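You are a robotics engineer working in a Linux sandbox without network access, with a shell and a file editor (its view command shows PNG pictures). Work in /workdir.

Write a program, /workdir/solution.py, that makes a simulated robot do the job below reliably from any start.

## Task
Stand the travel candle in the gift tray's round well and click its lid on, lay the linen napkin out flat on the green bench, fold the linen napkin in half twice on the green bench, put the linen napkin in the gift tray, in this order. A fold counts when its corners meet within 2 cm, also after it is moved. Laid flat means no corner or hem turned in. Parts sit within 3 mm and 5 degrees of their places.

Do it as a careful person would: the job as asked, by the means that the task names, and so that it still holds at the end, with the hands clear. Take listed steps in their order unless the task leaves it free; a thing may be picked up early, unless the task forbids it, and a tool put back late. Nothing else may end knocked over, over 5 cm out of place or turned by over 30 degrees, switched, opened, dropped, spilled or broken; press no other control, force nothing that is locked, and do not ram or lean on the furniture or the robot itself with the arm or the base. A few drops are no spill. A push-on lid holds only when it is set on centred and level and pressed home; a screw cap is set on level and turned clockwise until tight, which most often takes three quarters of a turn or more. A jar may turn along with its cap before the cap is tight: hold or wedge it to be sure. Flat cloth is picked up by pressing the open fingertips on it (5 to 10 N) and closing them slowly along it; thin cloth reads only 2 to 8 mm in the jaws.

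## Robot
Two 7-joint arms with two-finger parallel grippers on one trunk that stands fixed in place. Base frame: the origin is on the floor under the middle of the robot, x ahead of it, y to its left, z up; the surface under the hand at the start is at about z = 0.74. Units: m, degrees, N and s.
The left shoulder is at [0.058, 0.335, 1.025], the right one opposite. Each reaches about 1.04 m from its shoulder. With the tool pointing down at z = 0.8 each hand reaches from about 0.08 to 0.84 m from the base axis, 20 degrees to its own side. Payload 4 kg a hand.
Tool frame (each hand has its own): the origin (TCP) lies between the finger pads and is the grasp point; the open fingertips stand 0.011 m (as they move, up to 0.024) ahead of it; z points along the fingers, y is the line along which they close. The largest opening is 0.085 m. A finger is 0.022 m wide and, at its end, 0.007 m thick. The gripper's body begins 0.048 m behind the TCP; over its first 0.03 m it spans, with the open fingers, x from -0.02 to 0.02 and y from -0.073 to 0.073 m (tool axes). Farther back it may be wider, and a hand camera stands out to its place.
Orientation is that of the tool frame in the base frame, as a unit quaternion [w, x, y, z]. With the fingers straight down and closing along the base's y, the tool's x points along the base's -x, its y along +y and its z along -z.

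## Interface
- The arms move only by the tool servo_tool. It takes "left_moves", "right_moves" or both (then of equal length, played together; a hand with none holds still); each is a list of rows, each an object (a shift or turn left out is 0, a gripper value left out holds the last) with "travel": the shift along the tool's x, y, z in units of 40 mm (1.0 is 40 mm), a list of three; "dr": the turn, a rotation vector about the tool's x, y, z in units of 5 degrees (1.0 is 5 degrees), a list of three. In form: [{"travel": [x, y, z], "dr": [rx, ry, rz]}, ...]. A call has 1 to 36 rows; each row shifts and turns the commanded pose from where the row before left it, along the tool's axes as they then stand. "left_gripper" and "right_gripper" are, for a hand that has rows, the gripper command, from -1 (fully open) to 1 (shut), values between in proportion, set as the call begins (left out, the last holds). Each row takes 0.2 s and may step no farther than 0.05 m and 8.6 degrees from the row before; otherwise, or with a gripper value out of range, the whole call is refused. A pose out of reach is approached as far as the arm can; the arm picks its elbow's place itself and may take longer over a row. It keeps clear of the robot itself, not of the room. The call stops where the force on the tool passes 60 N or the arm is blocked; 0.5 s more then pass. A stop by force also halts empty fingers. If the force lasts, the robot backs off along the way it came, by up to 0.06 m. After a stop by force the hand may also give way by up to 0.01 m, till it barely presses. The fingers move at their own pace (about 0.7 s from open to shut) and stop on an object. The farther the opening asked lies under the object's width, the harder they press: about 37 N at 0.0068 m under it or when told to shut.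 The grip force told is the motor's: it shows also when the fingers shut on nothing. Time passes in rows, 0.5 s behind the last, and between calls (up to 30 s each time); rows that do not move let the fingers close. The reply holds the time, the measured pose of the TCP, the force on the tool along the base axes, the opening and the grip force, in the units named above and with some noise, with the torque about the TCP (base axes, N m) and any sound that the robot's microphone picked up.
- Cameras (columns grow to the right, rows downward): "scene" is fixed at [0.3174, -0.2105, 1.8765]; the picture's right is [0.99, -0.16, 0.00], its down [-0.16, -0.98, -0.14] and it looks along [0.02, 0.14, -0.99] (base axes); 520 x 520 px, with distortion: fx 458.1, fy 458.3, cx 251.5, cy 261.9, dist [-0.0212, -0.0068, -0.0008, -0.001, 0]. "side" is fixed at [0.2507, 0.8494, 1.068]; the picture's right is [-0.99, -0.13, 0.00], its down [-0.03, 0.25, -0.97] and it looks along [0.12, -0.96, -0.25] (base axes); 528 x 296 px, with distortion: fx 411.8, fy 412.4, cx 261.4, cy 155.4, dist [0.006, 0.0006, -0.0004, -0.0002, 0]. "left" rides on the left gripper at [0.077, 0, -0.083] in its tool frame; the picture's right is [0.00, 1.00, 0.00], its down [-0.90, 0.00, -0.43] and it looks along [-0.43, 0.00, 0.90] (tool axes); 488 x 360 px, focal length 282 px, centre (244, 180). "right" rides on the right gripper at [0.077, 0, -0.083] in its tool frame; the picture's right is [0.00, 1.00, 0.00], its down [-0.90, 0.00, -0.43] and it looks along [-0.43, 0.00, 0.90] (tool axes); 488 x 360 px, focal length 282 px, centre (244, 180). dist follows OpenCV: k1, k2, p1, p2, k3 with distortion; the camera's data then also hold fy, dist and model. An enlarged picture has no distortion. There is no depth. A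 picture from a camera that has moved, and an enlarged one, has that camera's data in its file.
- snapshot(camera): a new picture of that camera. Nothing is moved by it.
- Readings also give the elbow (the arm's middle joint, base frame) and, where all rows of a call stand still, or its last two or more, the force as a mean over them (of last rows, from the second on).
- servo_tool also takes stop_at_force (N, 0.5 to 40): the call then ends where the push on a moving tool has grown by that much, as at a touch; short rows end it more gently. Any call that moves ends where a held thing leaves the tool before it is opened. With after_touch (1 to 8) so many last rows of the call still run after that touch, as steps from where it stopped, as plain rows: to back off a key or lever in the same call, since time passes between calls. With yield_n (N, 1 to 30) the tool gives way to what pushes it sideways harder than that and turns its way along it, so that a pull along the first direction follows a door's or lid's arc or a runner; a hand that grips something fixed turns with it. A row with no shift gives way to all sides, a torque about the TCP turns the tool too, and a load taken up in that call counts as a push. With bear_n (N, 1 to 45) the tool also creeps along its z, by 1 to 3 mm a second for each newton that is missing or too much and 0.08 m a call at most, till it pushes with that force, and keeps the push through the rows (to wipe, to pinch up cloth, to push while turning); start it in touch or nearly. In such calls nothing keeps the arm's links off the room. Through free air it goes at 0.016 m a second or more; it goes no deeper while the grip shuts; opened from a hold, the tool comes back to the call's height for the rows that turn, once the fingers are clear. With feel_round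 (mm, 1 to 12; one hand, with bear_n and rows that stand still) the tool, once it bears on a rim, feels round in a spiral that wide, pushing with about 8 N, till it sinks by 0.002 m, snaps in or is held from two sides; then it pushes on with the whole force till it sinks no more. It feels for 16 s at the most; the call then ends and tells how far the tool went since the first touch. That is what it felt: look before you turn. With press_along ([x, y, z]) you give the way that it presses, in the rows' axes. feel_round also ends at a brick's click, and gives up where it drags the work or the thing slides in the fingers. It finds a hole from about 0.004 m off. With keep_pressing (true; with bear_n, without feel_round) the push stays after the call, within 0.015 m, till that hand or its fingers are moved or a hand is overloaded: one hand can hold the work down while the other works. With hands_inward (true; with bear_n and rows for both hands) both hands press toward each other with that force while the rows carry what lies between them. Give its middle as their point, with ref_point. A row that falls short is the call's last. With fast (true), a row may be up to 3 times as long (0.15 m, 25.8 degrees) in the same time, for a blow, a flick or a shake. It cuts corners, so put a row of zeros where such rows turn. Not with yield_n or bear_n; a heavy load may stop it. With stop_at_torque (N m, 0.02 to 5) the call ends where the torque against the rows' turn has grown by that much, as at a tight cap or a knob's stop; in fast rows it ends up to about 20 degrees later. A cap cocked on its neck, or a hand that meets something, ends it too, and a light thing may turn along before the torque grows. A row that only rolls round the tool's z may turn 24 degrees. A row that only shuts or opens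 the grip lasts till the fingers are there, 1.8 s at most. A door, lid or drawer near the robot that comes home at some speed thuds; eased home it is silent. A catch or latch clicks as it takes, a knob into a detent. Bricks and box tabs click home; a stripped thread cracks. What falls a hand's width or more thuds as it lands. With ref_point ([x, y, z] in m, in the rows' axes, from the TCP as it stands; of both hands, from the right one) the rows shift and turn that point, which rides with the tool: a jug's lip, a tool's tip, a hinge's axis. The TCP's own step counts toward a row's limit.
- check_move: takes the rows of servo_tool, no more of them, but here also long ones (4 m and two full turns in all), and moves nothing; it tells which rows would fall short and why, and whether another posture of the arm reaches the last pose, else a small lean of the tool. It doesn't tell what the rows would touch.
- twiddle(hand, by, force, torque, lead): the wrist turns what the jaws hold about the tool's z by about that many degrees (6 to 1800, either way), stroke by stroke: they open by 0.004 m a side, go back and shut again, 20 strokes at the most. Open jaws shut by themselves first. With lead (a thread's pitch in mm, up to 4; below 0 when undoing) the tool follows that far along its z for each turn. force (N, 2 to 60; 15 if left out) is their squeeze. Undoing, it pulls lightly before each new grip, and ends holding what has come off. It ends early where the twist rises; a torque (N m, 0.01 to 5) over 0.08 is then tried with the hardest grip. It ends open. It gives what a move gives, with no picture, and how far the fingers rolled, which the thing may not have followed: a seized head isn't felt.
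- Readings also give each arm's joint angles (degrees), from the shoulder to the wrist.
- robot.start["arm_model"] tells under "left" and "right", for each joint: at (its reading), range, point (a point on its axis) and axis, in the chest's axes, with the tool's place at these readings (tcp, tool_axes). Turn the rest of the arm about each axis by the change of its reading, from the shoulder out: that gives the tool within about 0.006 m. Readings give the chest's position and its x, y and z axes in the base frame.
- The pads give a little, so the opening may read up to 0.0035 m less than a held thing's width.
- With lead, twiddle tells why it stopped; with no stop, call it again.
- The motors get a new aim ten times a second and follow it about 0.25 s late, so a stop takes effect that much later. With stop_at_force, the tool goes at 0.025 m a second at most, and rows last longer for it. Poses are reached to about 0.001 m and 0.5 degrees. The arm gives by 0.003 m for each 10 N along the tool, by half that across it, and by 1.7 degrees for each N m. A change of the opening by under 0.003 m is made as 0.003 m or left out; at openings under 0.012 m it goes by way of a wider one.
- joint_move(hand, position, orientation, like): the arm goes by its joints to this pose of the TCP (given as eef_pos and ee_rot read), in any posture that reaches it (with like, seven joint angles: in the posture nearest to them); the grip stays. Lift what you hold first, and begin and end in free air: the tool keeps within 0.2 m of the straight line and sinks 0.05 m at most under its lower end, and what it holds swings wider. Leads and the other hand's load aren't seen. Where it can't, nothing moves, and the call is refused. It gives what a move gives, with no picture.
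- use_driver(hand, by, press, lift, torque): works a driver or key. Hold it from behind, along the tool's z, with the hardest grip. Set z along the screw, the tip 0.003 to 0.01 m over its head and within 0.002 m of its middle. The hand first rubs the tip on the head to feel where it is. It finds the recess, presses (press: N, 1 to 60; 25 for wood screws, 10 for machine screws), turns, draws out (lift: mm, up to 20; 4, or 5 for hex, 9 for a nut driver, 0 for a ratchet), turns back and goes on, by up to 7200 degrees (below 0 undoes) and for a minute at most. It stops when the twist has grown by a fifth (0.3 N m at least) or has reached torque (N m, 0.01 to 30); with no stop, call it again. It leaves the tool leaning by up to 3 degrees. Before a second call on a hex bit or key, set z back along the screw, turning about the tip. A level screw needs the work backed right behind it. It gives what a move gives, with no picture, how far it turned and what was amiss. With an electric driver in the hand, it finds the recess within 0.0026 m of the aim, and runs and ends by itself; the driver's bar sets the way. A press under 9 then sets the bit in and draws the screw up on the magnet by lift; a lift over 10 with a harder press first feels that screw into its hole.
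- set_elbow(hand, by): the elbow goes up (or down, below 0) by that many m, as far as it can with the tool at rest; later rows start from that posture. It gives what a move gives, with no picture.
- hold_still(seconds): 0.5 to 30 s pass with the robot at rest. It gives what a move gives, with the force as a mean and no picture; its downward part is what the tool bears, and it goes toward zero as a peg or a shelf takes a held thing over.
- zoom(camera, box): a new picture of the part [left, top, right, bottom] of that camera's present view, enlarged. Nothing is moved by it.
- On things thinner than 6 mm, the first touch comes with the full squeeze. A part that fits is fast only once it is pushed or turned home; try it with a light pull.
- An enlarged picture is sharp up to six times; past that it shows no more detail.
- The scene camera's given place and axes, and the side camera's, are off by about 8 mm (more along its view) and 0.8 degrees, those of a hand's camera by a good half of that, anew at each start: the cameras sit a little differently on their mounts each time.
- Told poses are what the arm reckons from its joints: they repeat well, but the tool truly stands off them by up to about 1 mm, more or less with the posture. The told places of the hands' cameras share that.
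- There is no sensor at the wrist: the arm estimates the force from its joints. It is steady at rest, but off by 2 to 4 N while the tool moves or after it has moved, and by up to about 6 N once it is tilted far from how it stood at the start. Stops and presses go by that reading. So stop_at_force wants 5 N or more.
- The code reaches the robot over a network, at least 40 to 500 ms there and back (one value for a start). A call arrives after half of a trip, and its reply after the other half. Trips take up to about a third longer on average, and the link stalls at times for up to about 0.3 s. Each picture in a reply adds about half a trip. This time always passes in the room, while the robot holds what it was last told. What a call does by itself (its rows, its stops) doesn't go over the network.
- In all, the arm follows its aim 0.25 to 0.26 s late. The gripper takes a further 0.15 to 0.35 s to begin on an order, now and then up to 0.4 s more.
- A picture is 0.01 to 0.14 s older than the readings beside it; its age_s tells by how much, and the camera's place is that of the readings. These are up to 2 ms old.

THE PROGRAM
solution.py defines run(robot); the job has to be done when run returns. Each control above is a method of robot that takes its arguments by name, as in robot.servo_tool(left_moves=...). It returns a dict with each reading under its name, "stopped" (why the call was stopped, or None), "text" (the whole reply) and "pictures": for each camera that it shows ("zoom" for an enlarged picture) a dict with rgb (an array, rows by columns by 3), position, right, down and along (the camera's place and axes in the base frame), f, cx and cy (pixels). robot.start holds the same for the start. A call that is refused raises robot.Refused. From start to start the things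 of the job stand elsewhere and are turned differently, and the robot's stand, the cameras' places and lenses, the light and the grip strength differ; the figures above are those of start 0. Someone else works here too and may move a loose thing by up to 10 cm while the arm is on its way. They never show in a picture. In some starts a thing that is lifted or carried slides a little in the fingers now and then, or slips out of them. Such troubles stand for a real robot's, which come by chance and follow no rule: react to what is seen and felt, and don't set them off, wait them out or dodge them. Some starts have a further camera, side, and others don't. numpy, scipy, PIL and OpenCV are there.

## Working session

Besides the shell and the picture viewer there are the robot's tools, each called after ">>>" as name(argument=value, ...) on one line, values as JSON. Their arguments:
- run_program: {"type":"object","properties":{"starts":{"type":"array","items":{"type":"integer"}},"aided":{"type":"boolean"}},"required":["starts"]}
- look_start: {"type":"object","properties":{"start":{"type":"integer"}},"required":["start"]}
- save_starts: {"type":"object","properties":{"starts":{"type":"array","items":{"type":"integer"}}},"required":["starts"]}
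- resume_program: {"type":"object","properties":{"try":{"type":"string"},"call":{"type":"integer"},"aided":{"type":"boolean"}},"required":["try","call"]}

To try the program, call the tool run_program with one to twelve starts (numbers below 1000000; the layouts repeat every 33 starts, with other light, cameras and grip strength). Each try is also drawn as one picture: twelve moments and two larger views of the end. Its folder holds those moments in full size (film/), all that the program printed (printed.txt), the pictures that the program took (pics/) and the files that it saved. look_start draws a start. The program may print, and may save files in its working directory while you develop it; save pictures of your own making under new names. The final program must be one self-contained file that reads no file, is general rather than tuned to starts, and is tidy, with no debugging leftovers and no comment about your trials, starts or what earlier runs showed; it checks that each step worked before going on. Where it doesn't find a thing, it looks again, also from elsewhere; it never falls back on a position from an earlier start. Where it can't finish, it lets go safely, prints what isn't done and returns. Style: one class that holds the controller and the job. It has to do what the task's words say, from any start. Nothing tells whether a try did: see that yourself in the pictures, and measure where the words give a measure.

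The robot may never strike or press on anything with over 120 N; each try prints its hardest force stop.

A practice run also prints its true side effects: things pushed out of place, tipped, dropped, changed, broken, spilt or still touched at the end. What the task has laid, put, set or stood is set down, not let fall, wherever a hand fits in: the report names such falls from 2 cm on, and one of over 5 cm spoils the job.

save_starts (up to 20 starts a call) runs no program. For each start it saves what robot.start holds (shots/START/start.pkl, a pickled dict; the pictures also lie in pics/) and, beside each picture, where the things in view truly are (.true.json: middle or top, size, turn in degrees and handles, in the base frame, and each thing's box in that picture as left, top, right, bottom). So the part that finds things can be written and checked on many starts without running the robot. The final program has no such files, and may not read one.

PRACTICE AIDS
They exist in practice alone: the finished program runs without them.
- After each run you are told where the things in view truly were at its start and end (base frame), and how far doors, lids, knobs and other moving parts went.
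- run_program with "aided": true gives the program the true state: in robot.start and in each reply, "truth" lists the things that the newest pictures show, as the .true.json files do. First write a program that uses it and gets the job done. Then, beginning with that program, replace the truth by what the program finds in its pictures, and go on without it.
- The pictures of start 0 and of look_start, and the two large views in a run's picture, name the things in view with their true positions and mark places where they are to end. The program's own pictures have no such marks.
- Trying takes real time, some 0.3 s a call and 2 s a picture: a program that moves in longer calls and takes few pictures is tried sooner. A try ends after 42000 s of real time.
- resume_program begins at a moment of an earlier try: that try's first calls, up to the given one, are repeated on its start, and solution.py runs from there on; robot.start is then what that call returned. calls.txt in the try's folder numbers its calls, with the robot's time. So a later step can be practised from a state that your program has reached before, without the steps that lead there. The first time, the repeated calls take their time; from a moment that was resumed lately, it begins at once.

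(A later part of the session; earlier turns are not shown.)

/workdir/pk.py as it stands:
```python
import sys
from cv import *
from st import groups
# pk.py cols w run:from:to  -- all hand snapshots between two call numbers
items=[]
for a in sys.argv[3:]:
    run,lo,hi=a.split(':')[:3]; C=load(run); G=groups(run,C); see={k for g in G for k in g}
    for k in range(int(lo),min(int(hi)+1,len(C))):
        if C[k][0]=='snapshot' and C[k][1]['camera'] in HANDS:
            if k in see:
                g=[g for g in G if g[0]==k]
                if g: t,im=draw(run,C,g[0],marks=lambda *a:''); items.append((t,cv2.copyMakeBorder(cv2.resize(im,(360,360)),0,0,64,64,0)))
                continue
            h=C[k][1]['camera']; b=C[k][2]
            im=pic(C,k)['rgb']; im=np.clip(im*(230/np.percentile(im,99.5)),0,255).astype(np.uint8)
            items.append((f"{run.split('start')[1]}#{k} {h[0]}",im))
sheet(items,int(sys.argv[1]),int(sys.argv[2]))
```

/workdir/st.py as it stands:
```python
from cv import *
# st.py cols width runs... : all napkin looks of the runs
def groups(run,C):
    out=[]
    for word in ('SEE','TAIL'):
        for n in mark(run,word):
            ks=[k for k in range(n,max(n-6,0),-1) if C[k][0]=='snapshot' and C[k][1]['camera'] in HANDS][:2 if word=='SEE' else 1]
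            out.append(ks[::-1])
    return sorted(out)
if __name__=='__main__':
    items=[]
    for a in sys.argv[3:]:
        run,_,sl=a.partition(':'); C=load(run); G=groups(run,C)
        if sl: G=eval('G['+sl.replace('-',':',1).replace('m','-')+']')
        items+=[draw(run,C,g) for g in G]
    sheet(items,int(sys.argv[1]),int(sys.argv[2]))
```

```bash
cd /workdir; python pk.py 4 480 023_start892:370:381 023_start893:390:399 023_start894:200:211 023_start894:350:360 023_start898:240:249 023_start908:235:245 023_start912:266:276 023_start919:376:386
```

```text
(no output)
```

View /workdir/v/m.png

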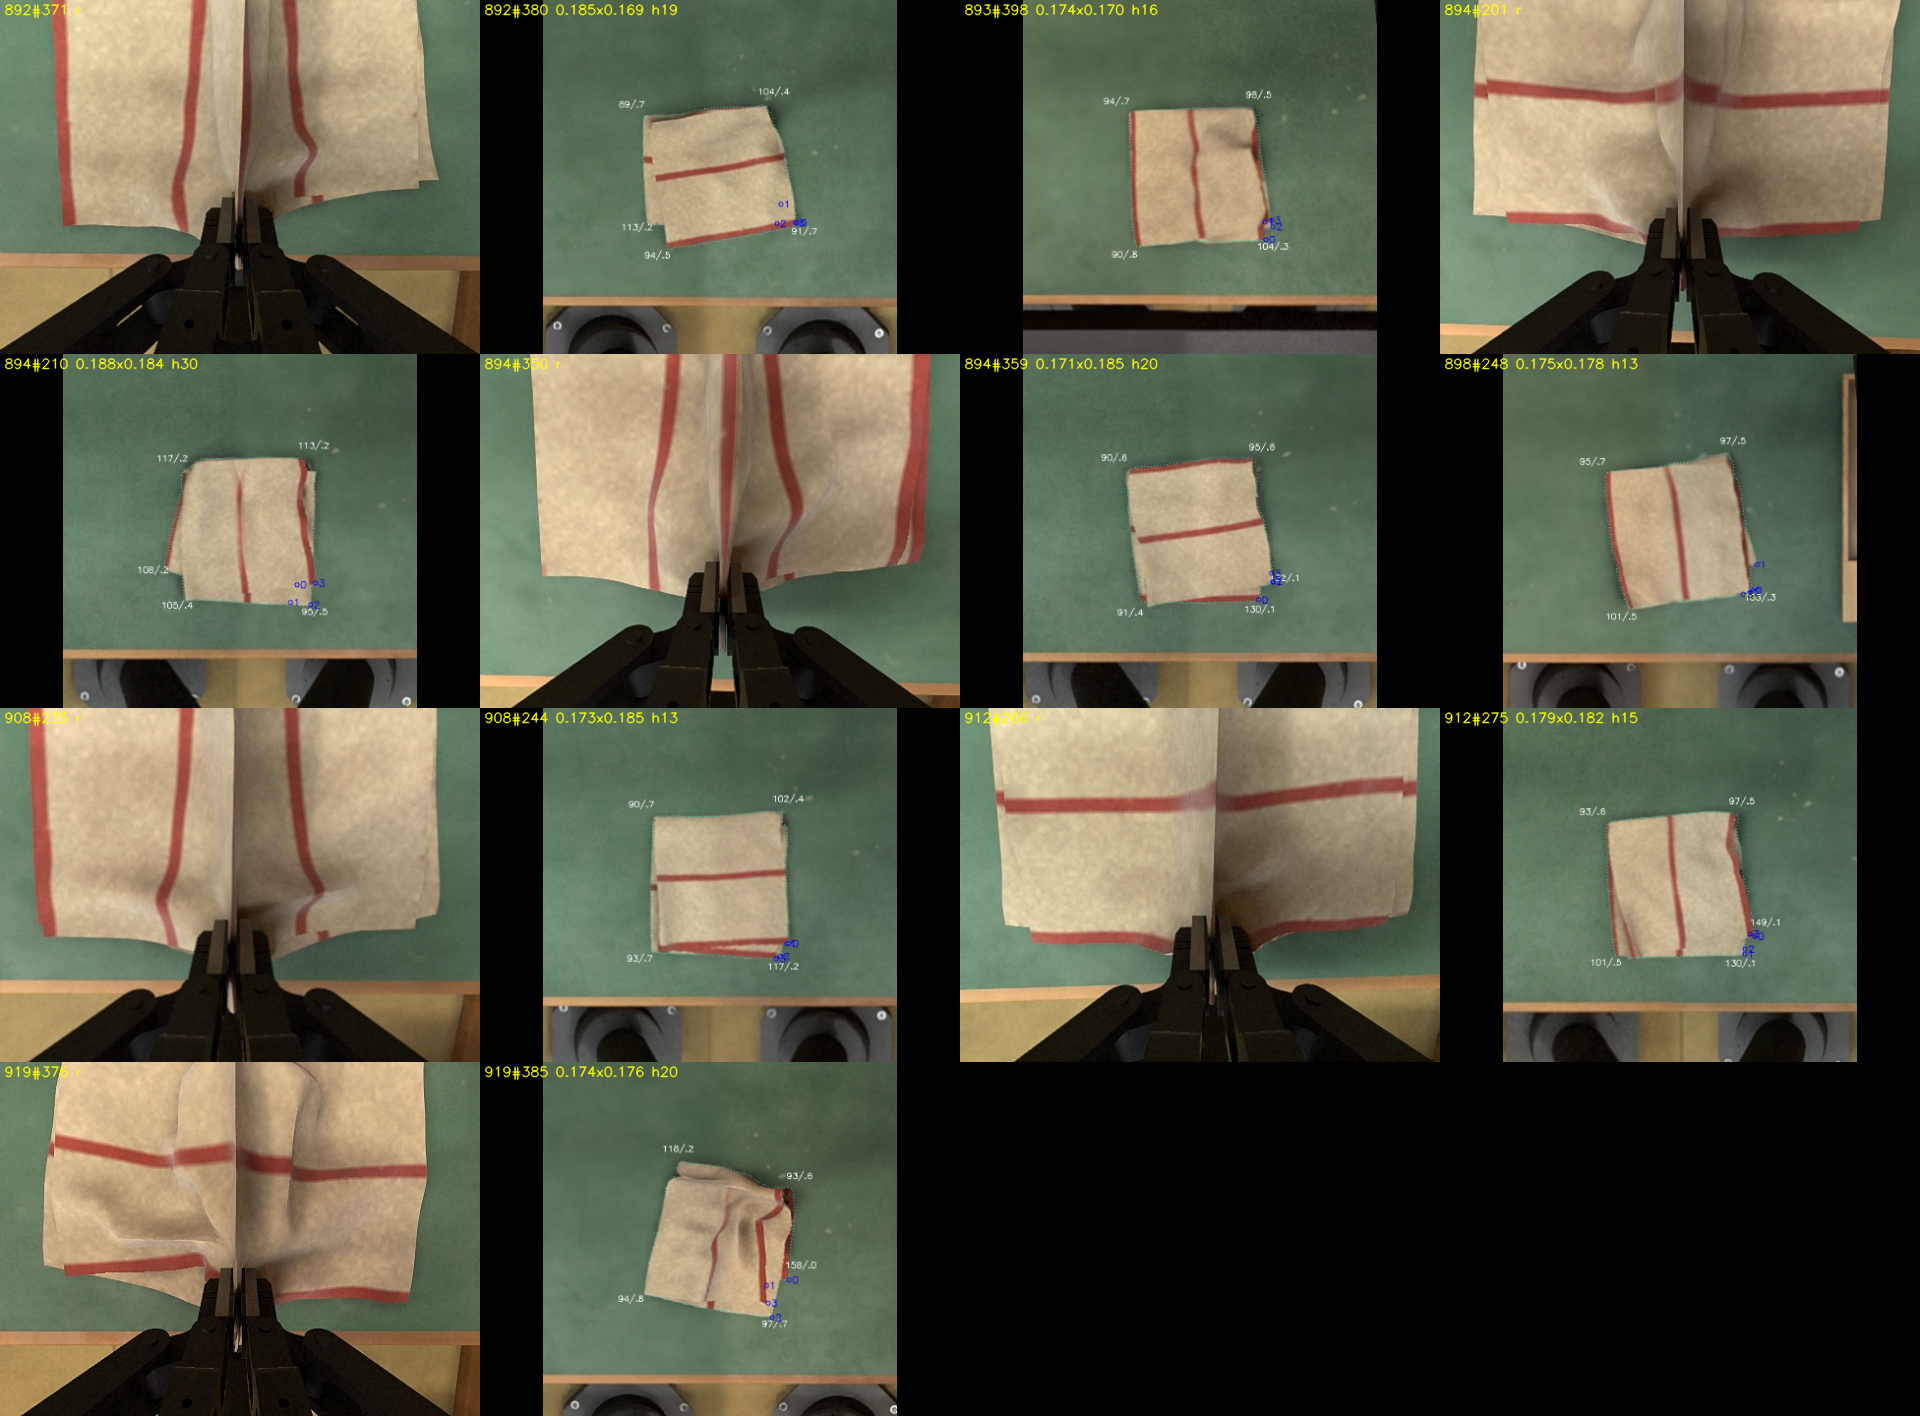

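```bash
cd /workdir; for r in 017 018 019 020; do for f in runs/${r}_*; do echo "== ${f#runs/} $(sed -n '/VARIANT/,$p' $f/log.txt | awk '/^#/{n=$1} /^    (STATE|TRAY)/{s=$0; sub(/^ +/,"",s); sub(/STATE /,"",s); sub(/ a0\.[0-9]+/,"",s); if(show||/TRAY/){printf "%s{%s} ",n,s}; show=0} /^    (FOLD2|TRY|FLIP)/{s=$0; sub(/^ +/,"",s); printf "%s ",s; show=1} /^    W /{if(show) printf "W%s,%s ",$2,$3}' | sed 's/, /,/g' | cut -c1-420)"; done; done; ls old
```

```text
== 017_start33 
== 017_start34 
== 017_start35 FLIP 0 W0.0022,0.0022 #221{[294,343] h15 0.88 top12 []} #437{TRAY [184,194] h31 0.28 top42 [47,52,66,12,108,113] False [0.1199,0.1015]} 
== 017_start36 FLIP 0 W0.0019,0.0019 #217{[300,340] h21 0.89 top12 []} 
== 017_start37 FLIP 0 W0.0024,0.0024 #247{[292,344] h22 0.85 top24 []} 
== 017_start38 FLIP 0 W0.0019,0.0019 #341{[261,341] h12 0.78 top32 []} #463{TRAY [172,173] h8 0.27 top18 [2,4,6,4,6,3] True [0.0954,0.086]} 
== 017_start39 #264{TRAY [169,170] h17 0.26 top23 [17,6,6,18,15,7] True [0.0939,0.085]} #477{TRAY [182,189] h29 0.28 top38 [66,71,9,20,62,65] False [0.1131,0.0952]} 
== 017_start40 FLIP 0 W0.002,0.0031 #206{[285,334] h31 0.8 top30 []} FLIP 0 W0.002,0.002 #356{[300,340] h29 0.87 top29 []} 
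== 017_start41 
== 017_start42 #306{TRAY [168,173] h9 0.26 top20 [4,7,5,5,4,5] True [0.0964,0.087]} 
== 017_start44 #215{TRAY [173,173] h10 0.25 top25 [5,7,3,12,7,6] True [0.0969,0.09]} 
== 017_start46 
== 018_start0 FLIP 0 W0.0032,0.002 #163{[298,300] h78 0.69 top32 []} FLIP 0 W0.002,0.0024 #185{[303,304] h35 0.75 top32 []} FLIP 0 W0.0024,0.0024 #207{[302,334] h41 0.84 top32 []} FLIP 0 W0.002,0.0024 #230{[300,339] h8 0.89 top11 []} FLIP 0 W0.002,0.002 #305{[300,338] h9 0.89 top13 []} FLIP 2 W0.002,0.0024 #380{[301,338] h6 0.89 top9 []} FLIP 0 W0.002,0.0024 #455{[303,337] h30 0.88 top29 []} FLIP 0 W0.002,0.002 #530{[298,339] h7 0
== 018_start10 FLIP 0 W0.0027,0.0025 #143{[267,307] h57 0.63 top33 []} FLIP 0 W0.0025,0.004 #166{[298,304] h57 0.7 top34 []} FLIP 0 W0.0025,0.0032 #189{[284,301] h42 0.7 top29 []} FLIP 2 W0.0025,0.0032 #212{[298,304] h42 0.69 top34 []} FLIP 2 W0.0025,0.0025 #235{[297,301] h45 0.74 top29 []} FLIP 0 W0.0053,0.0025 #257{[287,302] h54 0.66 top33 []} FLIP 0 W0.0032,0.0027 #279{[301,332] h43 0.78 top38 []} FLIP 0 W0.0025,0.004 #302{[300,
== 018_start11 FLIP 0 W0.0023,0.0043 #126{[295,326] h74 0.68 top20 []} FLIP 0 W0.0023,0.0032 #149{[300,324] h61 0.77 top22 []} FLIP 0 W0.0023,0.0023 #171{[307,328] h51 0.76 top30 []} FLIP 2 W0.0023,0.0023 #194{[304,339] h29 0.85 top22 []} TRY D35 [(2.9,25),(2.9,11)] [16,17,19,40] [38,41,43,67] x [-6,-5,-21,-30] [0,3,1,2] #292{[181,271] h23 0.38 top44 [2,41]} TRY W80 [(2.9,25),(3.2,25)] [35,35,34,37] [37,37,37,39] x [2,3,-4,-4] [0,3
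== 018_start12 FLIP 0 W0.0028,0.0025 #137{[284,341] h13 0.84 top17 []} FLIP 0 W0.0019,0.0019 #212{[299,339] h9 0.89 top8 []} FLIP 0 W0.0028,0.0019 #287{[285,301] h49 0.68 top38 []} FLIP 0 W0.0025,0.0025 #309{[300,334] h35 0.8 top26 []} FLIP 0 W0.0019,0.0019 #332{[303,340] h25 0.88 top32 []} FLIP 0 W0.0019,0.0025 #407{[298,304] h26 0.76 top42 []} FLIP 0 W0.0019,0.0025 #430{[299,337] h36 0.86 top21 []} TRY FLAT [(3.1,37),(1.9,37)] [2
== 018_start13 FLIP 0 W0.0024,0.0032 #121{[299,346] h41 0.81 top28 []} FLIP 0 W0.0024,0.0024 #144{[303,331] h26 0.84 top23 []} FLIP 2 W0.0024,0.0024 #167{[303,341] h34 0.89 top35 []} FLIP 0 W0.0024,0.0024 #242{[304,341] h14 0.9 top12 []} FLIP 0 W0.0021,0.0028 #316{[299,306] h12 0.77 top18 []} FLIP 0 W0.0024,0.0024 #339{[304,306] h9 0.8 top33 []} FLIP 2 W0.0021,0.0028 #362{[299,317] h20 0.77 top32 []} FLIP 2 W0.0024,0.0032 #385{[302
== 018_start2 FLIP 0 W0.0025,0.0025 #189{[241,303] h75 0.48 top36 []} FLIP 2 W0.0027,0.002 #235{[297,326] h42 0.75 top31 []} FLIP 0 W0.002,0.0025 #257{[305,331] h39 0.78 top28 []} FLIP 2 W0.0025,0.0025 #280{[300,340] h33 0.86 top25 []} TRY W66 [(4.0,7),(5.5,21)] [24,29,32,31] [23,36,38,37] x [8,-2,-6,-5] [0,1,2,3] #370{[176,277] h19 0.4 top43 [21,3]} FLIP 0 W0.0035,0.0025 #441{[298,336] h18 0.86 top23 []} FLIP 0 W0.002,0.0025 #516
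== 018_start3 FLIP 0 W0.002,0.002 #163{[272,335] h111 0.69 top34 []} FLIP 0 W0.002,0.002 #186{[296,340] h12 0.87 top13 []} FLIP 0 W0.0043,0.002 #261{[301,303] h23 0.77 top22 []} FLIP 0 W0.0069,0.002 #284{[299,324] h34 0.8 top21 []} FLIP 2 W0.0043,0.002 #307{[299,305] h23 0.78 top27 []} FLIP 2 W0.0041,0.0028 #329{[288,323] h38 0.73 top30 []} FLIP 0 W0.002,0.0036 #352{[291,300] h44 0.73 top31 []} FLIP 2 W0.002,0.0024 #375{[296,299] 
== 018_start4 FLIP 0 W0.0025,0.004 #143{[306,337] h10 0.9 top10 []} FLIP 0 W0.0025,0.0025 #218{[300,339] h6 0.91 top9 []} FLIP 0 W0.0022,0.0022 #293{[304,339] h9 0.91 top10 []} FLIP 0 W0.0022,0.0025 #368{[301,339] h7 0.91 top8 []} FLIP 0 W0.0025,0.0022 #443{[302,339] h5 0.91 top6 []} FLIP 0 W0.0025,0.0025 #518{[301,339] h6 0.91 top14 []} 
== 018_start5 FLIP 0 W0.002,0.002 #174{[324,325] h50 0.77 top29 []} TRY W66 [(3.2,10),(4.1,11)] [30,34,33,34] [36,40,40,41] x [-3,-7,-4,-4] [1,2,0,3] #246{[172,261] h11 0.39 top44 [7,7]} TRY P16 [(2.4,11),(3.2,16)] [16,21,25,26] [33,41,28,30] x [-10,-19,-9,-10] [1,2,0,3] #290{[173,291] h15 0.42 top43 [7,11]} TRY D35 [(2.0,38),(3.6,10)] [20,33,15,21] [47,61,41,47] x [-9,-23,-7,-5] [1,2,0,3] #342{[171,268] h18 0.38 top46 [8,19]} TRY
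== 018_start6 FLIP 0 W0.0019,0.0019 #158{[298,344] h18 0.84 top17 []} FLIP 0 W0.0019,0.0024 #181{[300,340] h8 0.89 top8 []} FLIP 0 W0.0019,0.0019 #256{[293,336] h22 0.84 top24 []} TRY SOFT [(3.2,10),(1.9,39)] [19,17,20,33] [40,35,32,43] x [-8,-4,-5,-8] [2,3,0,1] #348{[174,274] h10 0.41 top16 [18,9]} TRY W66 [(10.8,42),(9.2,40)] [28,23,33,33] [34,27,31,32] x [-10,-4,-5,-5] [2,3,0,1] #394{[171,283] h10 0.42 top41 [14,16]} FLIP 0 W0.
== 018_start8 FLIP 2 W0.0028,0.002 #162{[245,300] h67 0.5 top45 [116]} FLIP 0 W0.0024,0.0041 #185{[300,301] h87 0.64 top24 []} FLIP 0 W0.0028,0.002 #207{[290,336] h21 0.79 top35 []} FLIP 0 W0.0024,0.002 #230{[304,340] h8 0.87 top9 []} FLIP 0 W0.002,0.002 #305{[301,340] h7 0.89 top13 []} FLIP 0 W0.002,0.0024 #380{[302,342] h7 0.88 top9 []} FLIP 0 W0.002,0.002 #455{[302,340] h9 0.88 top17 []} FLIP 0 W0.002,0.002 #530{[303,340] h9 0.
== 018_start9 FLIP 0 W0.0027,0.0021 #142{[270,298] h72 0.56 top26 []} FLIP 0 W0.0021,0.0024 #165{[306,334] h37 0.83 top26 []} FLIP 0 W0.0021,0.0021 #188{[299,340] h10 0.88 top16 []} FLIP 0 W0.0024,0.0021 #263{[303,340] h7 0.91 top8 []} FLIP 0 W0.0021,0.0024 #338{[303,339] h8 0.89 top11 []} FLIP 0 W0.0024,0.0021 #413{[301,340] h6 0.9 top8 []} FLIP 0 W0.0021,0.0024 #488{[305,339] h7 0.91 top8 []} 
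== 019_start1 
== 019_start14 #244{TRAY [170,175] h18 0.26 top34 [9,12,5,5,4,7] False [0.103,0.1118]} #259{TRAY [184,257] h73 0.26 top32 [9,13,13,4,5,1] False [0.1203,0.119]} 
== 019_start15 #513{TRAY [167,167] h8 0.25 top24 [2,3,8,2,8,7] True [0.092,0.087]} 
== 019_start19 
== 019_start2 
== 019_start20 #361{TRAY [164,172] h23 0.24 top37 [15,4,5,14,14,1] False [0.0846,0.089]} #633{TRAY [171,191] h35 0.26 top33 [5,49,8,48,8,55] False [0.0939,0.1083]} 
== 019_start22 #451{TRAY [173,186] h21 0.27 top33 [10,26,21,22,17,5] False [0.0879,0.1033]} 
== 019_start25 #393{TRAY [169,171] h22 0.24 top38 [145,123,123,46,39,43] False [0.1037,0.1064]} 
== 019_start26 
== 019_start29 
== 019_start31 
== 019_start7 #340{TRAY [163,168] h13 0.24 top37 [2,21,5,19,5,17] True [0.0879,0.0869]} 
== 020_start66 TRY 0.058 20 0.006 12 0.0008 W7.0/9,10.1/11 W5.5/28,3.5/29 TRY 0.046 20 0.006 22 -0.0014 W4.7/12,5.5/5 W2.7/29,5.5/5 Wagain,2.7/29 TRY 0.046 20 0.006 12 0.0019 W3.9/14,5.1/6 W3.1/29,5.1/7 Wagain,3.1/29 #352{[170,356] h27 0.5 top22 [122,46]} TRY 0.085 8 0.006 12 0.0002 W5.5/0,12.9/24 W2.7/29,12.5/26 TRY 0.046 35 0.006 12 -0.0006 W3.5/9,88.1/0 W3.5/9,88.1/0 Wagain,3.5/8 TRY 0.046 8 0.006 12 -0.0007 W5.9/5,5.1/6 W5.9/5,
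== 020_start69 
== 020_start71 TRY 0.046 8 0.006 12 0.001 W5.6/3,4.8/5 W2.4/44,2.8/44 #486{[167,346] h12 0.5 top17 [13,19]} 
== 020_start72 TRY 0.085 20 0.006 12 -0.0018 W88.1/0,88.1/0 W88.1/0,88.1/0 Wagain,85.1/4 TRY 0.046 20 0.004 3 -0.0019 W3.7/8,4.4/0 W3.7/8,2.8/26 TRY 0.058 20 0.006 12 0.0009 W6.4/5,3.9/12 W6.4/6,3.2/27 Wagain,2.8/12 TRY 0.046 20 0.006 22 0.001 W4.4/11,6.9/14 W3.2/27,6.9/14 TRY 0.046 20 0.006 12 -0.0 W4.4/12,6.4/7 W2.8/26,6.4/7 Wagain,2.8/27 #374{[168,348] h16 0.5 top17 [23,13]} TRY 0.085 8 0.006 12 -0.001 W6.9/9,3.2/7 W6.9/9,3.2/7 
== 020_start74 
== 020_start75 TRY 0.046 20 0.006 12 0.0018 W4.0/12,4.0/9 W4.0/12,4.0/10 TRY 0.085 8 0.006 12 -0.0009 W4.0/7,3.6/8 W3.6/8,3.6/8 TRY 0.046 35 0.006 12 0.0017 W6.3/26,73.9/10 W6.3/26,73.9/11 TRY 0.046 8 0.006 12 0.0007 W3.6/15,3.6/13 W3.6/15,3.6/12 #373{[168,349] h14 0.5 top17 [19,21]} TRY 0.085 20 0.006 12 0.002 W73.3/10,73.5/11 W73.3/11,73.5/11 TRY 0.046 20 0.004 3 0.0015 W4.8/15,4.8/12 W2.3/44,4.8/12 TRY 0.058 20 0.006 12 0.0013 W
== 020_start76 TRY 0.046 20 0.006 12 -0.0003 W4.8/4,6.0/4 W4.8/4,6.0/4 Wagain,3.2/12 TRY 0.085 8 0.006 12 -0.0014 W4.8/8,6.0/2 W4.8/8,3.6/26 TRY 0.046 35 0.006 12 -0.0001 W6.8/6,88.0/0 W6.8/5,88.0/0 Wagain,2.8/26 TRY 0.046 8 0.006 12 -0.0005 W5.2/3,5.6/3 W5.2/3,5.6/3 Wagain,2.8/26 TRY 0.085 20 0.006 12 -0.0005 W88.0/0,7.2/11 W88.0/0,7.2/12 Wagain,85.2/3 TRY 0.046 20 0.004 3 0.0013 W7.6/10,6.0/3 W7.6/10,2.0/26 TRY 0.058 20 0.006 12 
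== 020_start77 TRY 0.058 20 0.006 12 -0.0007 W4.8/11,6.0/4 W2.7/27,2.7/26 TRY 0.046 20 0.006 22 -0.0017 W6.5/0,7.7/14 W2.7/27,7.7/14 TRY 0.046 20 0.006 12 -0.0015 W4.1/14,4.8/0 W2.7/27,3.2/28 TRY 0.085 8 0.006 12 -0.0 W6.5/3,5.6/4 W6.5/3,4.8/23 Wagain,2.7/27 TRY 0.046 35 0.006 12 0.0003 W8.0/13,88.1/0 W8.0/13,88.1/0 Wagain,8.0/13 TRY 0.046 8 0.006 12 -0.0001 W6.5/6,6.0/5 W6.5/6,6.0/5 Wagain,2.7/27 TRY 0.085 20 0.006 12 -0.0014 W88.
== 020_start79 TRY 0.046 20 0.006 22 -0.0014 W6.0/4,6.4/14 W2.1/26,6.4/14 TRY 0.046 20 0.006 12 0.0012 W5.5/5,7.1/8 W5.5/4,7.1/9 Wagain,2.3/14 TRY 0.085 8 0.006 12 -0.0008 W6.0/2,7.1/8 W2.3/27,7.1/9 TRY 0.046 35 0.006 12 0.002 W9.7/15,8.0/8 W7.1/21,8.0/8 TRY 0.046 8 0.006 12 -0.0014 W7.1/6,12.0/3 W7.1/6,5.3/6 Wagain,2.8/26 #340{[168,348] h13 0.51 top18 [19,14]} TRY 0.085 20 0.006 12 0.0011 W88.1/0,88.1/0 W88.1/0,88.1/0 Wagain,85.1/
== 020_start82 TRY 0.058 20 0.006 12 0.002 W6.4/7,12.0/16 W6.4/7,12.0/16 TRY 0.046 20 0.006 22 -0.0002 W4.4/11,4.8/4 W2.8/26,4.8/4 Wagain,2.8/26 #284{[168,344] h12 0.51 top17 [18,10]} TRY 0.046 20 0.006 12 0.0018 W4.0/6,3.2/11 W4.0/5,3.2/10 Wagain,2.8/22 TRY 0.085 8 0.006 12 -0.0014 W6.0/5,7.2/10 W6.0/4,7.2/10 Wagain,3.6/16 TRY 0.046 35 0.006 12 -0.0009 W88.0/0,88.0/0 W88.0/0,88.0/0 Wagain,85.6/4 TRY 0.046 8 0.006 12 0.0019 W3.6/2,
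== 020_start87 TRY 0.058 20 0.006 12 0.0017 W88.0/0,6.8/9 W88.0/0,6.8/8 Wagain,87.7/4 TRY 0.046 20 0.006 22 -0.0004 W6.8/9,5.9/5 W6.8/8,5.9/5 Wagain,6.8/8 #326{[167,348] h15 0.51 top17 [20,13]} TRY 0.046 20 0.006 12 0.001 W6.8/5,2.3/15 W6.8/6,2.3/21 Wagain,1.6/21 TRY 0.085 8 0.006 12 0.0006 W11.5/9,7.6/9 W4.0/6,7.6/8 Wagain,2.9/19 TRY 0.046 35 0.006 12 -0.0009 W88.0/0,88.0/0 W88.0/0,88.0/0 Wagain,87.1/5 TRY 0.046 8 0.006 12 -0.0018
== 020_start93 TRY 0.046 35 0.006 12 -0.0013 W88.1/0,88.1/0 W88.1/0,88.1/0 Wagain,88.1/3 TRY 0.046 8 0.006 12 0.0009 W5.2/3,4.8/0 W5.2/3,1.9/22 Wagain,3.0/15 TRY 0.085 20 0.006 12 0.0012 W88.1/0,88.1/0 W88.1/0,88.1/0 Wagain,84.7/4 TRY 0.046 20 0.004 3 0.0017 W5.6/10,4.1/22 W3.7/22,3.7/22 #309{[167,349] h10 0.51 top17 [16,18]} TRY 0.058 20 0.006 12 0.0018 W8.5/8,13.3/16 W3.3/22,13.3/16 TRY 0.046 20 0.006 22 -0.0016 W6.7/4,5.9/12 W6.
a_head_020.py
base0.py
c_cloth_012.py
c_cloth_013.py
c_cloth_019.py
c_cloth_020.py
core0.py
d_job_014.py
d_job_020.py
e2.py
e_job_011.py
e_job_012.py
e_job_013.py
e_job_014.py
e_job_017.py
e_job_018.py
e_job_019.py
e_job_020.py
e_job_021.py
e_job_022.py
find.py
round.py
see.py
solution_pre015.py
src009
t1.py
t2.py
t3.py
t4.py
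t5.py
t6.py
t7.py
t8.py
t9.py
```

```bash
cd /workdir; cat an23.py; python an23.py 01 02 | cut -c1-200
```

```text
# every second fold: pinch data and outcome
import re,glob,sys,numpy as np,ast,itertools
from scipy.spatial.transform import Rotation as R
rows=[]
for f in sorted(sum([glob.glob(f'runs/{a}*/log.txt') for a in sys.argv[1:]],[])):
    L=open(f).read().split('\n'); last=None; cur=None; ori={}
    for l in L:
        m=re.search(r'nap (\[\[.*?\]\]) open',l)
        if m: last=np.array(ast.literal_eval(m[1]))
        if l.startswith('#'): n=int(l.split()[0][1:])
        m=re.match(r'\s+STATE \[(\d+), (\d+)\] h(\d+)',l)
        if m:
            s,lg,h=map(int,m.groups())
            if cur and cur.get('lifted'):
                g=max(np.linalg.norm(a-b) for a in last for b in last)*1e3
                cur['out']=(s,lg,h,round(g)); rows.append(cur)
            cur=None
            if 160<s<182 and 325<lg<350 and last is not None:
                d=sorted(np.linalg.norm(a-b) for a,b in itertools.combinations(last,2))
                if d[1]<0.03: cur=dict(run=f[5:-8].replace('_start','/'),n=n,c=last,W=[],pre=(round(d[0]*1e3),round(d[1]*1e3)))
        if cur is None: continue
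        if 'SPOILT' in l or 'LAYOUT' in l or 'CHOICE' in l: cur['W']=[]; cur.pop('force',None); cur.pop('lifted',None); cur['c']=last
        m=re.search(r"joint_move \{'hand': '(\w+)'.*'orientation': (\[.*?\])",l)
        if m and 'force' not in cur:
            q=ast.literal_eval(m[2]); ori[m[1][0]]=R.from_quat([*q[1:],q[0]]).as_matrix()[:,2]
        st={h:(np.array(ast.literal_eval(p)),float(w),float(g)) for h,p,w,g in re.findall(r'\| ([lr]) (\[.*?\]) F\[.*?\] w(\S+) g(\S+)',l)}
        m=re.search(r"'bear_n': (\d+)",l)
        if m and len(st)==2 and 'force' not in cur and st['r'][1]>0.03:
            cur.update(force=int(m[1]),open=st['r'][1],p={h:st[h][0] for h in st},lean={h:np.degrees(np.arcsin(ori[h][0])) for h in ori})
        elif 'force' in cur and not cur.get('lifted') and st:
            if len(st)==2 and st['r'][0][2]>0.84 and st['r'][1]<0.02: cur['lifted']=(st['l'][1],st['r'][1])
            elif 'r' in st: cur['W']=(st['r'][1],st['r'][2]); cur['q']=st['r'][0]
for r in rows:
    c=r['c'][np.argsort(r['c'][:,1])]; hem=c[:,0].mean()
    if np.linalg.norm((r['p']['l']-r['p']['r'])[:2])>0.2: continue
    print('%-7s#%-4d o%2.0f F%2d lean r%3.0f l%3.0f'%(r['run'],r['n'],r['open']*1e3,r['force'],r['lean'].get('r',0),r['lean'].get('l',0)),
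      'tcp-hem %4.1f>%4.1f y%+4.1f'%((r['p']['r'][0]-hem)*1e3,(r['q'][0]-hem)*1e3,(r['p']['r'][1]-c[:,1].mean())*1e3),'span %3.0f'%((r['p']['l']-r['p']['r'])[0]*1e3),'pre%-8s'%(r['pre'],),'W %4.1f/%2.0f > l%.1f r%.1f'%(r['W'][0]*1e3,r['W'][1],r['lifted'][0]*1e3,r['lifted'][1]*1e3),r['out'],'OK' if r['out'][3]<=20 else 'so' if r['out'][3]<60 else '--')
013/27 #210  o46 F 8 lean r  0 l  0 tcp-hem 65.8>68.5 y-135.6 span -63 pre(4, 8)   W  4.0/ 9 > l3.2 r3.6 (172, 184, 16, 22) so
013/3  #190  o46 F 8 lean r  0 l  0 tcp-hem 57.3>58.8 y-131.3 span -62 pre(8, 25)  W  3.6/ 8 > l2.8 r3.6 (171, 172, 12, 22) so
013/3  #333  o47 F 8 lean r  0 l  0 tcp-hem 61.3>64.1 y-129.4 span -57 pre(5, 7)   W  3.6/14 > l3.2 r3.2 (172, 177, 18, 17) OK
013/4  #254  o47 F 8 lean r  0 l  0 tcp-hem 66.1>66.4 y-133.1 span -64 pre(7, 8)   W  3.6/12 > l2.5 r3.6 (193, 215, 52, 98) --
013/7  #213  o47 F 8 lean r  0 l  0 tcp-hem 71.4>71.5 y-136.2 span -64 pre(10, 15) W  4.6/ 6 > l3.0 r4.6 (169, 180, 15, 67) --
013/9  #247  o48 F15 lean r  0 l  0 tcp-hem 63.4>63.6 y-136.5 span -60 pre(3, 9)   W  3.3/17 > l2.4 r3.3 (186, 201, 49, 104) --
017/33 #346  o46 F 8 lean r 12 l -9 tcp-hem  5.9> 6.6 y-1.2 span 134 pre(5, 10)  W  2.0/29 > l2.8 r2.0 (193, 205, 41, 120) --
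017/35 #331  o46 F 8 lean r 12 l -9 tcp-hem  5.8> 6.3 y+1.6 span 137 pre(5, 7)   W  2.5/11 > l2.9 r2.2 (185, 195, 39, 121) --
017/37 #367  o47 F 8 lean r 12 l -9 tcp-hem  8.9> 8.8 y+1.4 span 137 pre(4, 7)   W  2.1/25 > l3.3 r2.1 (205, 222, 54, 128) --
017/38 #184  o47 F 8 lean r 12 l -9 tcp-hem  4.7> 5.2 y+1.9 span 133 pre(3, 7)   W  2.2/42 > l1.5 r1.9 (229, 237, 80, 212) --
017/38 #410  o46 F 8 lean r 12 l -9 tcp-hem  6.1> 7.6 y+1.0 span 122 pre(6, 6)   W  5.9/ 6 > l1.9 r3.3 (174, 174, 12, 16) OK
017/39 #211  o46 F 8 lean r 12 l -9 tcp-hem  5.2> 6.4 y+3.9 span 133 pre(4, 17)  W  4.3/ 5 > l2.8 r3.2 (169, 171, 9, 18) OK
017/39 #425  o47 F 8 lean r 12 l -9 tcp-hem  2.1> 2.7 y+5.7 span 130 pre(8, 21)  W  2.8/ 9 > l2.8 r2.4 (176, 197, 31, 70) --
017/41 #309  o46 F 8 lean r 12 l -9 tcp-hem  2.0> 2.5 y-4.1 span 136 pre(3, 19)  W  2.5/ 4 > l1.9 r2.5 (192, 290, 95, 230) --
017/42 #253  o46 F 8 lean r 12 l -9 tcp-hem  5.6> 6.2 y+2.4 span 136 pre(2, 3)   W  3.6/35 > l2.4 r3.6 (172, 173, 8, 13) OK
017/44 #162  o46 F 8 lean r 12 l -9 tcp-hem  8.6> 9.2 y+0.2 span 133 pre(4, 4)   W  2.4/10 > l2.7 r2.4 (170, 171, 10, 17) OK
017/46 #178  o47 F 8 lean r 12 l -9 tcp-hem  7.0> 7.4 y+0.5 span 133 pre(4, 4)   W  4.4/ 5 > l3.1 r2.0 (211, 217, 52, 159) --
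017/46 #380  o47 F 8 lean r 12 l -9 tcp-hem  5.5> 6.4 y+1.4 span 137 pre(2, 4)   W  4.8/ 4 > l3.7 r2.0 (197, 211, 61, 99) --
019/1  #520  o81 F 8 lean r  0 l -4 tcp-hem  9.8> 9.8 y+2.4 span 132 pre(6, 9)   W  3.2/25 > l3.2 r2.7 (171, 185, 17, 22) so
019/14 #193  o81 F 8 lean r 12 l -9 tcp-hem  8.3> 8.1 y-0.5 span 133 pre(4, 6)   W  5.9/ 6 > l3.2 r2.7 (172, 177, 12, 26) so
019/14 #444  o81 F 8 lean r 12 l -9 tcp-hem  7.3> 6.6 y-1.0 span 118 pre(3, 4)   W  4.3/23 > l3.5 r3.2 (181, 205, 41, 47) so
019/15 #222  o82 F 8 lean r  0 l -9 tcp-hem  9.3> 8.4 y+0.4 span 133 pre(1, 3)   W  4.8/21 > l3.1 r4.8 (176, 185, 27, 47) so
019/15 #462  o82 F 8 lean r 12 l -9 tcp-hem  8.1> 7.1 y-0.0 span 116 pre(1, 2)   W  4.3/13 > l3.1 r3.6 (170, 170, 7, 18) OK
019/19 #250  o81 F 8 lean r 12 l -9 tcp-hem  7.6> 6.9 y-0.4 span 132 pre(3, 7)   W  8.2/36 > l3.7 r3.1 (170, 190, 27, 45) so
019/19 #468  o81 F 8 lean r 12 l -9 tcp-hem  6.0> 5.4 y-0.8 span 134 pre(1, 4)   W  3.1/13 > l2.7 r3.1 (180, 186, 23, 28) so
019/2  #556  o80 F 8 lean r  0 l -9 tcp-hem  7.6> 7.3 y-1.3 span 132 pre(2, 3)   W  2.7/29 > l4.0 r2.7 (168, 185, 21, 38) so
019/20 #311  o82 F 8 lean r  0 l -9 tcp-hem  7.7> 6.5 y+2.6 span 132 pre(7, 14)  W  3.3/23 > l3.3 r3.3 (171, 173, 13, 15) OK
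019/20 #529  o81 F 8 lean r 12 l -9 tcp-hem  8.4> 7.1 y+0.6 span 129 pre(4, 4)   W  4.4/23 > l3.0 r3.7 (171, 172, 18, 12) OK
019/22 #191  o80 F 8 lean r 12 l -9 tcp-hem  8.4> 6.6 y+0.8 span 131 pre(5, 5)   W  3.6/36 > l3.1 r3.6 (181, 187, 20, 44) so
019/22 #401  o81 F 8 lean r 12 l -9 tcp-hem  5.2> 3.5 y+0.7 span 130 pre(5, 7)   W  3.1/36 > l2.8 r3.1 (174, 181, 16, 29) so
019/22 #606  o81 F 8 lean r 12 l -9 tcp-hem  8.0> 7.5 y+0.5 span 131 pre(4, 13)  W  8.4/24 > l2.8 r8.1 (169, 178, 29, 24) so
019/25 #332  o81 F 8 lean r 12 l -9 tcp-hem  9.9> 9.4 y-0.2 span 131 pre(2, 11)  W 13.7/25 > l3.2 r13.7 (156, 177, 27, 85) --
019/31 #386  o81 F 8 lean r 12 l -9 tcp-hem  8.6> 7.4 y+0.5 span 130 pre(7, 9)   W  2.8/36 > l3.2 r2.8 (175, 185, 22, 42) so
019/7  #289  o81 F 8 lean r 12 l -9 tcp-hem  8.4> 8.0 y+1.8 span 133 pre(1, 9)   W  4.9/13 > l4.2 r4.6 (163, 171, 12, 13) OK
020/66 #584  o50 F25 lean r 12 l -9 tcp-hem 17.6>18.9 y-1.8 span 115 pre(6, 6)   W  3.9/29 > l2.0 r3.1 (174, 178, 17, 26) so
020/72 #584  o47 F25 lean r  0 l -9 tcp-hem 21.0>22.0 y+2.8 span 116 pre(3, 9)   W  3.7/27 > l3.9 r3.7 (171, 175, 11, 12) OK
020/75 #573  o48 F25 lean r 12 l -9 tcp-hem 19.1>22.5 y+1.8 span 124 pre(10, 14) W  2.7/44 > l2.3 r2.7 (176, 177, 13, 24) so
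020/82 #570  o49 F25 lean r 12 l -6 tcp-hem 22.4>24.2 y+1.7 span 117 pre(10, 10) W 10.4/20 > l2.4 r10.4 (170, 185, 22, 29) so
020/87 #544  o48 F25 lean r 12 l -9 tcp-hem 18.0>21.6 y+2.4 span 123 pre(5, 11)  W  7.6/ 8 > l3.2 r2.0 (177, 210, 45, 85) --
021/32 #205  o48 F20 lean r  3 l-18 tcp-hem 14.8>17.6 y+1.6 span 130 pre(3, 5)   W  4.7/10 > l2.5 r2.2 (181, 212, 44, 153) --
021/32 #342  o47 F20 lean r  3 l-18 tcp-hem 12.5>14.9 y+1.0 span 131 pre(1, 17)  W  4.7/12 > l1.4 r2.2 (225, 234, 86, 212) --
021/32 #645  o48 F20 lean r  3 l-18 tcp-hem 14.2>15.5 y+3.5 span 129 pre(4, 6)   W  2.2/28 > l2.5 r2.2 (195, 210, 46, 111) --
021/68 #227  o48 F20 lean r  3 l-18 tcp-hem 14.8>17.6 y+2.1 span 132 pre(4, 7)   W  2.0/15 > l2.8 r2.0 (210, 234, 66, 144) --
021/68 #402  o48 F20 lean r  3 l-18 tcp-hem 13.8>17.1 y+1.5 span 132 pre(5, 6)   W  2.0/16 > l2.0 r2.0 (208, 246, 85, 228) --
021/68 #512  o48 F20 lean r  3 l-18 tcp-hem 14.1>17.4 y+2.8 span 129 pre(3, 4)   W  3.2/10 > l2.0 r2.8 (174, 180, 20, 18) OK
021/70 #222  o47 F20 lean r  3 l-18 tcp-hem 14.1>17.1 y+1.0 span 132 pre(3, 4)   W  5.3/ 8 > l1.5 r1.9 (172, 196, 31, 42) so
021/70 #633  o47 F20 lean r  3 l-18 tcp-hem 14.3>17.4 y+3.7 span 132 pre(4, 10)  W  1.9/44 > l1.5 r1.9 (218, 232, 68, 182) --
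021/73 #491  o48 F20 lean r  0 l-15 tcp-hem 16.6>19.8 y-1.1 span 130 pre(6, 7)   W  2.9/11 > l3.5 r2.9 (164, 173, 8, 59) so
021/78 #215  o48 F20 lean r  3 l-18 tcp-hem 16.6>20.3 y+2.2 span 132 pre(2, 4)   W  2.4/ 7 > l1.6 r2.4 (218, 230, 64, 142) --
021/78 #336  o47 F20 lean r  3 l-18 tcp-hem 14.5>16.8 y+2.8 span 131 pre(4, 9)   W  3.6/32 > l2.8 r3.2 (172, 174, 9, 12) OK
021/83 #181  o48 F20 lean r  0 l-15 tcp-hem 14.5>17.3 y+1.1 span 127 pre(5, 7)   W  1.9/39 > l1.5 r1.9 (226, 227, 69, 192) --
021/84 #239  o47 F20 lean r  0 l-13 tcp-hem 15.5>16.3 y+2.1 span 131 pre(3, 4)   W  1.9/28 > l2.9 r1.9 (200, 219, 53, 107) --
021/89 #214  o48 F20 lean r  3 l-18 tcp-hem 15.6>18.3 y-1.7 span 132 pre(2, 2)   W  6.8/ 9 > l3.6 r2.4 (171, 171, 8, 25) so
021/89 #390  o48 F20 lean r  3 l-18 tcp-hem 11.6>14.8 y+0.3 span 130 pre(1, 7)   W  2.4/34 > l2.0 r2.4 (175, 175, 20, 22) so
021/89 #504  o48 F20 lean r  3 l-18 tcp-hem 14.6>17.1 y+0.8 span 131 pre(5, 5)   W  3.6/34 > l2.4 r3.6 (174, 177, 11, 15) OK
021/90 #192  o48 F20 lean r  0 l-18 tcp-hem 14.1>16.1 y+1.0 span 132 pre(5, 5)   W  2.3/20 > l4.4 r2.3 (171, 171, 8, 12) OK
021/90 #363  o48 F20 lean r  3 l-18 tcp-hem 13.2>16.5 y+2.6 span 131 pre(4, 5)   W  2.1/20 > l2.1 r2.1 (219, 261, 96, 252) --
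021/90 #524  o48 F20 lean r  3 l-18 tcp-hem 13.9>17.2 y+1.0 span 131 pre(4, 5)   W  3.1/20 > l2.9 r2.1 (202, 215, 55, 120) --
021/90 #665  o47 F20 lean r  3 l-18 tcp-hem 14.6>17.5 y+0.7 span 131 pre(10, 15) W  2.3/ 5 > l3.1 r2.3 (203, 228, 60, 128) --
021/96 #201  o47 F20 lean r  0 l-18 tcp-hem 16.5>18.8 y+0.2 span 130 pre(4, 5)   W  4.0/10 > l2.1 r2.5 (227, 259, 103, 252) --
021/96 #359  o47 F20 lean r  3 l-18 tcp-hem 14.4>16.1 y+1.8 span 129 pre(3, 6)   W  2.1/26 > l2.9 r2.1 (211, 213, 50, 127) --
021/96 #618  o48 F20 lean r  3 l-18 tcp-hem 16.6>17.8 y+1.4 span 130 pre(3, 8)   W  2.1/15 > l2.5 r2.1 (208, 222, 60, 136) --
```

```bash
cd /workdir; for v in 014 017 019; do echo "=== $v"; awk '/def fold/{p=1} /def (scoop|look_into|put_in|draw_into|see_in|unfold)/{p=0} p' old/e_job_$v.py | head -75; done
```

```text
=== 014
    def fold_by_middle(self, outline):
        """Pinches the ends of the middle line, lifts it till both halves hang free, and lays it down toward the
        robot. The hems touch down at a shallow slope, so that they trail and don't turn under."""
        box = frame(outline)
        ends = [box[[0, 3]].mean(0), box[[1, 2]].mean(0)]
        across = heading(ends[0] - ends[1])
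        if not self.pinch({hand: pinching(hand, end - SIDE[hand] * 0.012 * toward(across), self.yaw_for(hand, across), PINCH)
                           for hand, end in zip(HANDS, ends)}):
            return
        now, drop = self.stance(HANDS), NAPKIN_SIDE / 2 - 0.021
        x, y, half = max(self.front + 0.055, 0.42), max(self.workplace()[1], 0.02), now[4] - 0.002
        path = [(x + back, y, z, 90, half) for back, z in (
            (0.33, drop + 0.03), (0.31, drop + 0.01), (0.16, drop - 0.016), (0.025, 0.018), (0, 0.004))]
        done = self.sweep(HANDS, [(*now[:2], drop + 0.03, now[3], half), path[0]], 0.025)
        if done:
            self.hold(HANDS, 2)
            done = self.sweep(HANDS, path[1:], 0.025)
        if not done:
            self.lay_anew(HANDS, 0)
            return
        self.release(HANDS)
        self.napkin = np.array([x + 0.06, y])

    def fold_over(self, outline, places, way, layers):
        """Scoops up the hem that faces away from the way, at each hand's place along it, and lays it on the far hem."""
        box, hands = frame(outline), list(places)
        a, b = min(zip(box, np.roll(box, -1, 0)), key=lambda side: (side[0] + side[1]) @ way)
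        out = turned(unit(b - a), -90)
        line = [(a + b) / 2 + place * unit(a - b) for place in places.values()]
        span = np.ptp(box @ out)
        edges, ends = ([outline[np.linalg.norm(outline - p + far * out, axis=1).argmin()] for p in line] for far in (0, span))
        if not self.scoop(dict(zip(hands, edges)), out, layers):
            self.release(hands, 0.02)
            return
        now, end = self.stance(hands), np.mean(ends, 0) + (self.bite - 0.001) * out
        path = [(*(now[:2] + t * (end - now[:2])), z, *now[3:])
                for t, z in ((0.08, 0.04), (0.35, 0.1), (0.6, 0.1), (0.92, 0.035), (1, 0.008))]
        self.sweep(hands, path[:3], 0.025)
        self.look(hands[0])
        self.sweep(hands, path[3:], 0.02)
        self.unscoop(hands, -out)
        self.napkin = box.mean(0) - span / 4 * out

    def fold_once(self, outline):
        if self.classic:
            self.fold_over(outline, {'left': 0.125, 'right': -0.125}, toward(0), 1)
        else:
            self.fold_by_middle(outline)

    def fold_again(self, outline):
        self.park('right')
        self.fold_over(outline, {'left': 0.015}, toward(-90), 2)

=== 017
    def fold_once(self, outline):
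        box = frame(outline)
        ends = [box[[0, 3]].mean(0), box[[1, 2]].mean(0)]
        across = heading(ends[0] - ends[1])
        if self.pinch({hand: pinching(hand, end - SIDE[hand] * 0.012 * toward(across), self.yaw_for(hand, across), PINCH)
                       for hand, end in zip(HANDS, ends)}):
            self.lay_over_edge(0.004)

    def fold_again(self, outline):
        """Pinches both layers at the middles of the crease and of the hems, and folds."""
        box = frame(outline)
        crease, hem = (outline[np.linalg.norm(outline - box[k].mean(0), axis=1).argmin()] for k in ([2, 3], [0, 1]))
        out = turned(unit(box[0] + box[3] - box[1] - box[2]), -90)
        crease, hem = (box.mean(0) + (end - box.mean(0)) @ out * out for end in (crease, hem))
        crease = hem + out * min(length(crease - hem), 0.169)
        (crease_in, crease_lean), (hem_in, hem_lean), force = self.double
        grips = {'left': pinching('left', crease - crease_in * out, heading(out) + 180, PINCH, -crease_lean * out),
                 'right': pinching('right', hem + hem_in * out, heading(out) - 180, PINCH, hem_lean * out)}
        if self.pinch(grips, force=force):
            self.lay_over_edge(0.007)

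=== 019
    def fold(self, grips, opening, hems):
        """Pinches up the middle line, lifts it till both halves hang free, and lays them down with their ends at x = hems."""
        if not self.pinch(grips, opening):
            return
        now, y, hanging = self.stance(HANDS), max(self.workplace()[1], 0.02), (NAPKIN_SIDE - opening) / 2
        half, end, floor = now[4] - 0.002, hems + hanging, 0.09 * opening
        lift = [(*now[:2], 0.1, now[3], half), (now[0] - 0.04, now[1], hanging + 0.034, now[3], half)]
        path = [(x, y, z, 90, half) for x, z in self.over_edge(hanging + 0.009, end) + [(end, floor), (end + 0.7 * opening, floor)]]
        if self.sweep(HANDS, lift, 0.025) and self.peek('lifted') and self.sweep(HANDS, path[:1], 0.025) and self.sweep(HANDS, path[1:-1], 0.018):
            self.peek('down')
            self.sweep(HANDS, path[-1:], 0.007, width=0.75 * opening)
            self.move({hand: lifted(hand, self.at(hand)) for hand in HANDS})
            self.napkin = np.array([hems + NAPKIN_SIDE / 4, y])
        else:
            self.lay_anew(HANDS, 0)

    def peek(self, tag):
        note('PEEK', tag, *(self.width(h) for h in HANDS))
        return self.look('right')

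    def fold_once(self, outline):
        box = frame(outline)
        ends = [box[[0, 3]].mean(0), box[[1, 2]].mean(0)]
        across = heading(ends[0] - ends[1])
        self.fold({hand: pinching(hand, end - SIDE[hand] * 0.012 * toward(across), self.yaw_for(hand, across), PINCH)
                   for hand, end in zip(HANDS, ends)}, PINCH, max(self.front + 0.045, 0.39))

    def fold_again(self, outline):
        """Takes the middles of the crease and of the hems, in a pinch so deep that the lower layer comes along."""
        box = frame(outline)
        crease, hem = (outline[np.linalg.norm(outline - box[k].mean(0), axis=1).argmin()] for k in ([2, 3], [0, 1]))
        out = turned(unit(box[0] + box[3] - box[1] - box[2]), -90)
        crease, hem = (box.mean(0) + (end - box.mean(0)) @ out * out for end in (crease, hem))
        crease = hem + out * min(length(crease - hem), NAPKIN_SIDE / 2)
        self.fold(kept_apart(lambda splay: {
            'left': pinching('left', crease - 0.013 * out, heading(out) + 180, DEEP_PINCH, (3 - splay) * out),
            'right': pinching('right', hem + splay / 2000 * out, heading(out) - 180, DEEP_PINCH, splay * out)}, 12),
            DEEP_PINCH, self.front + 0.05)
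```

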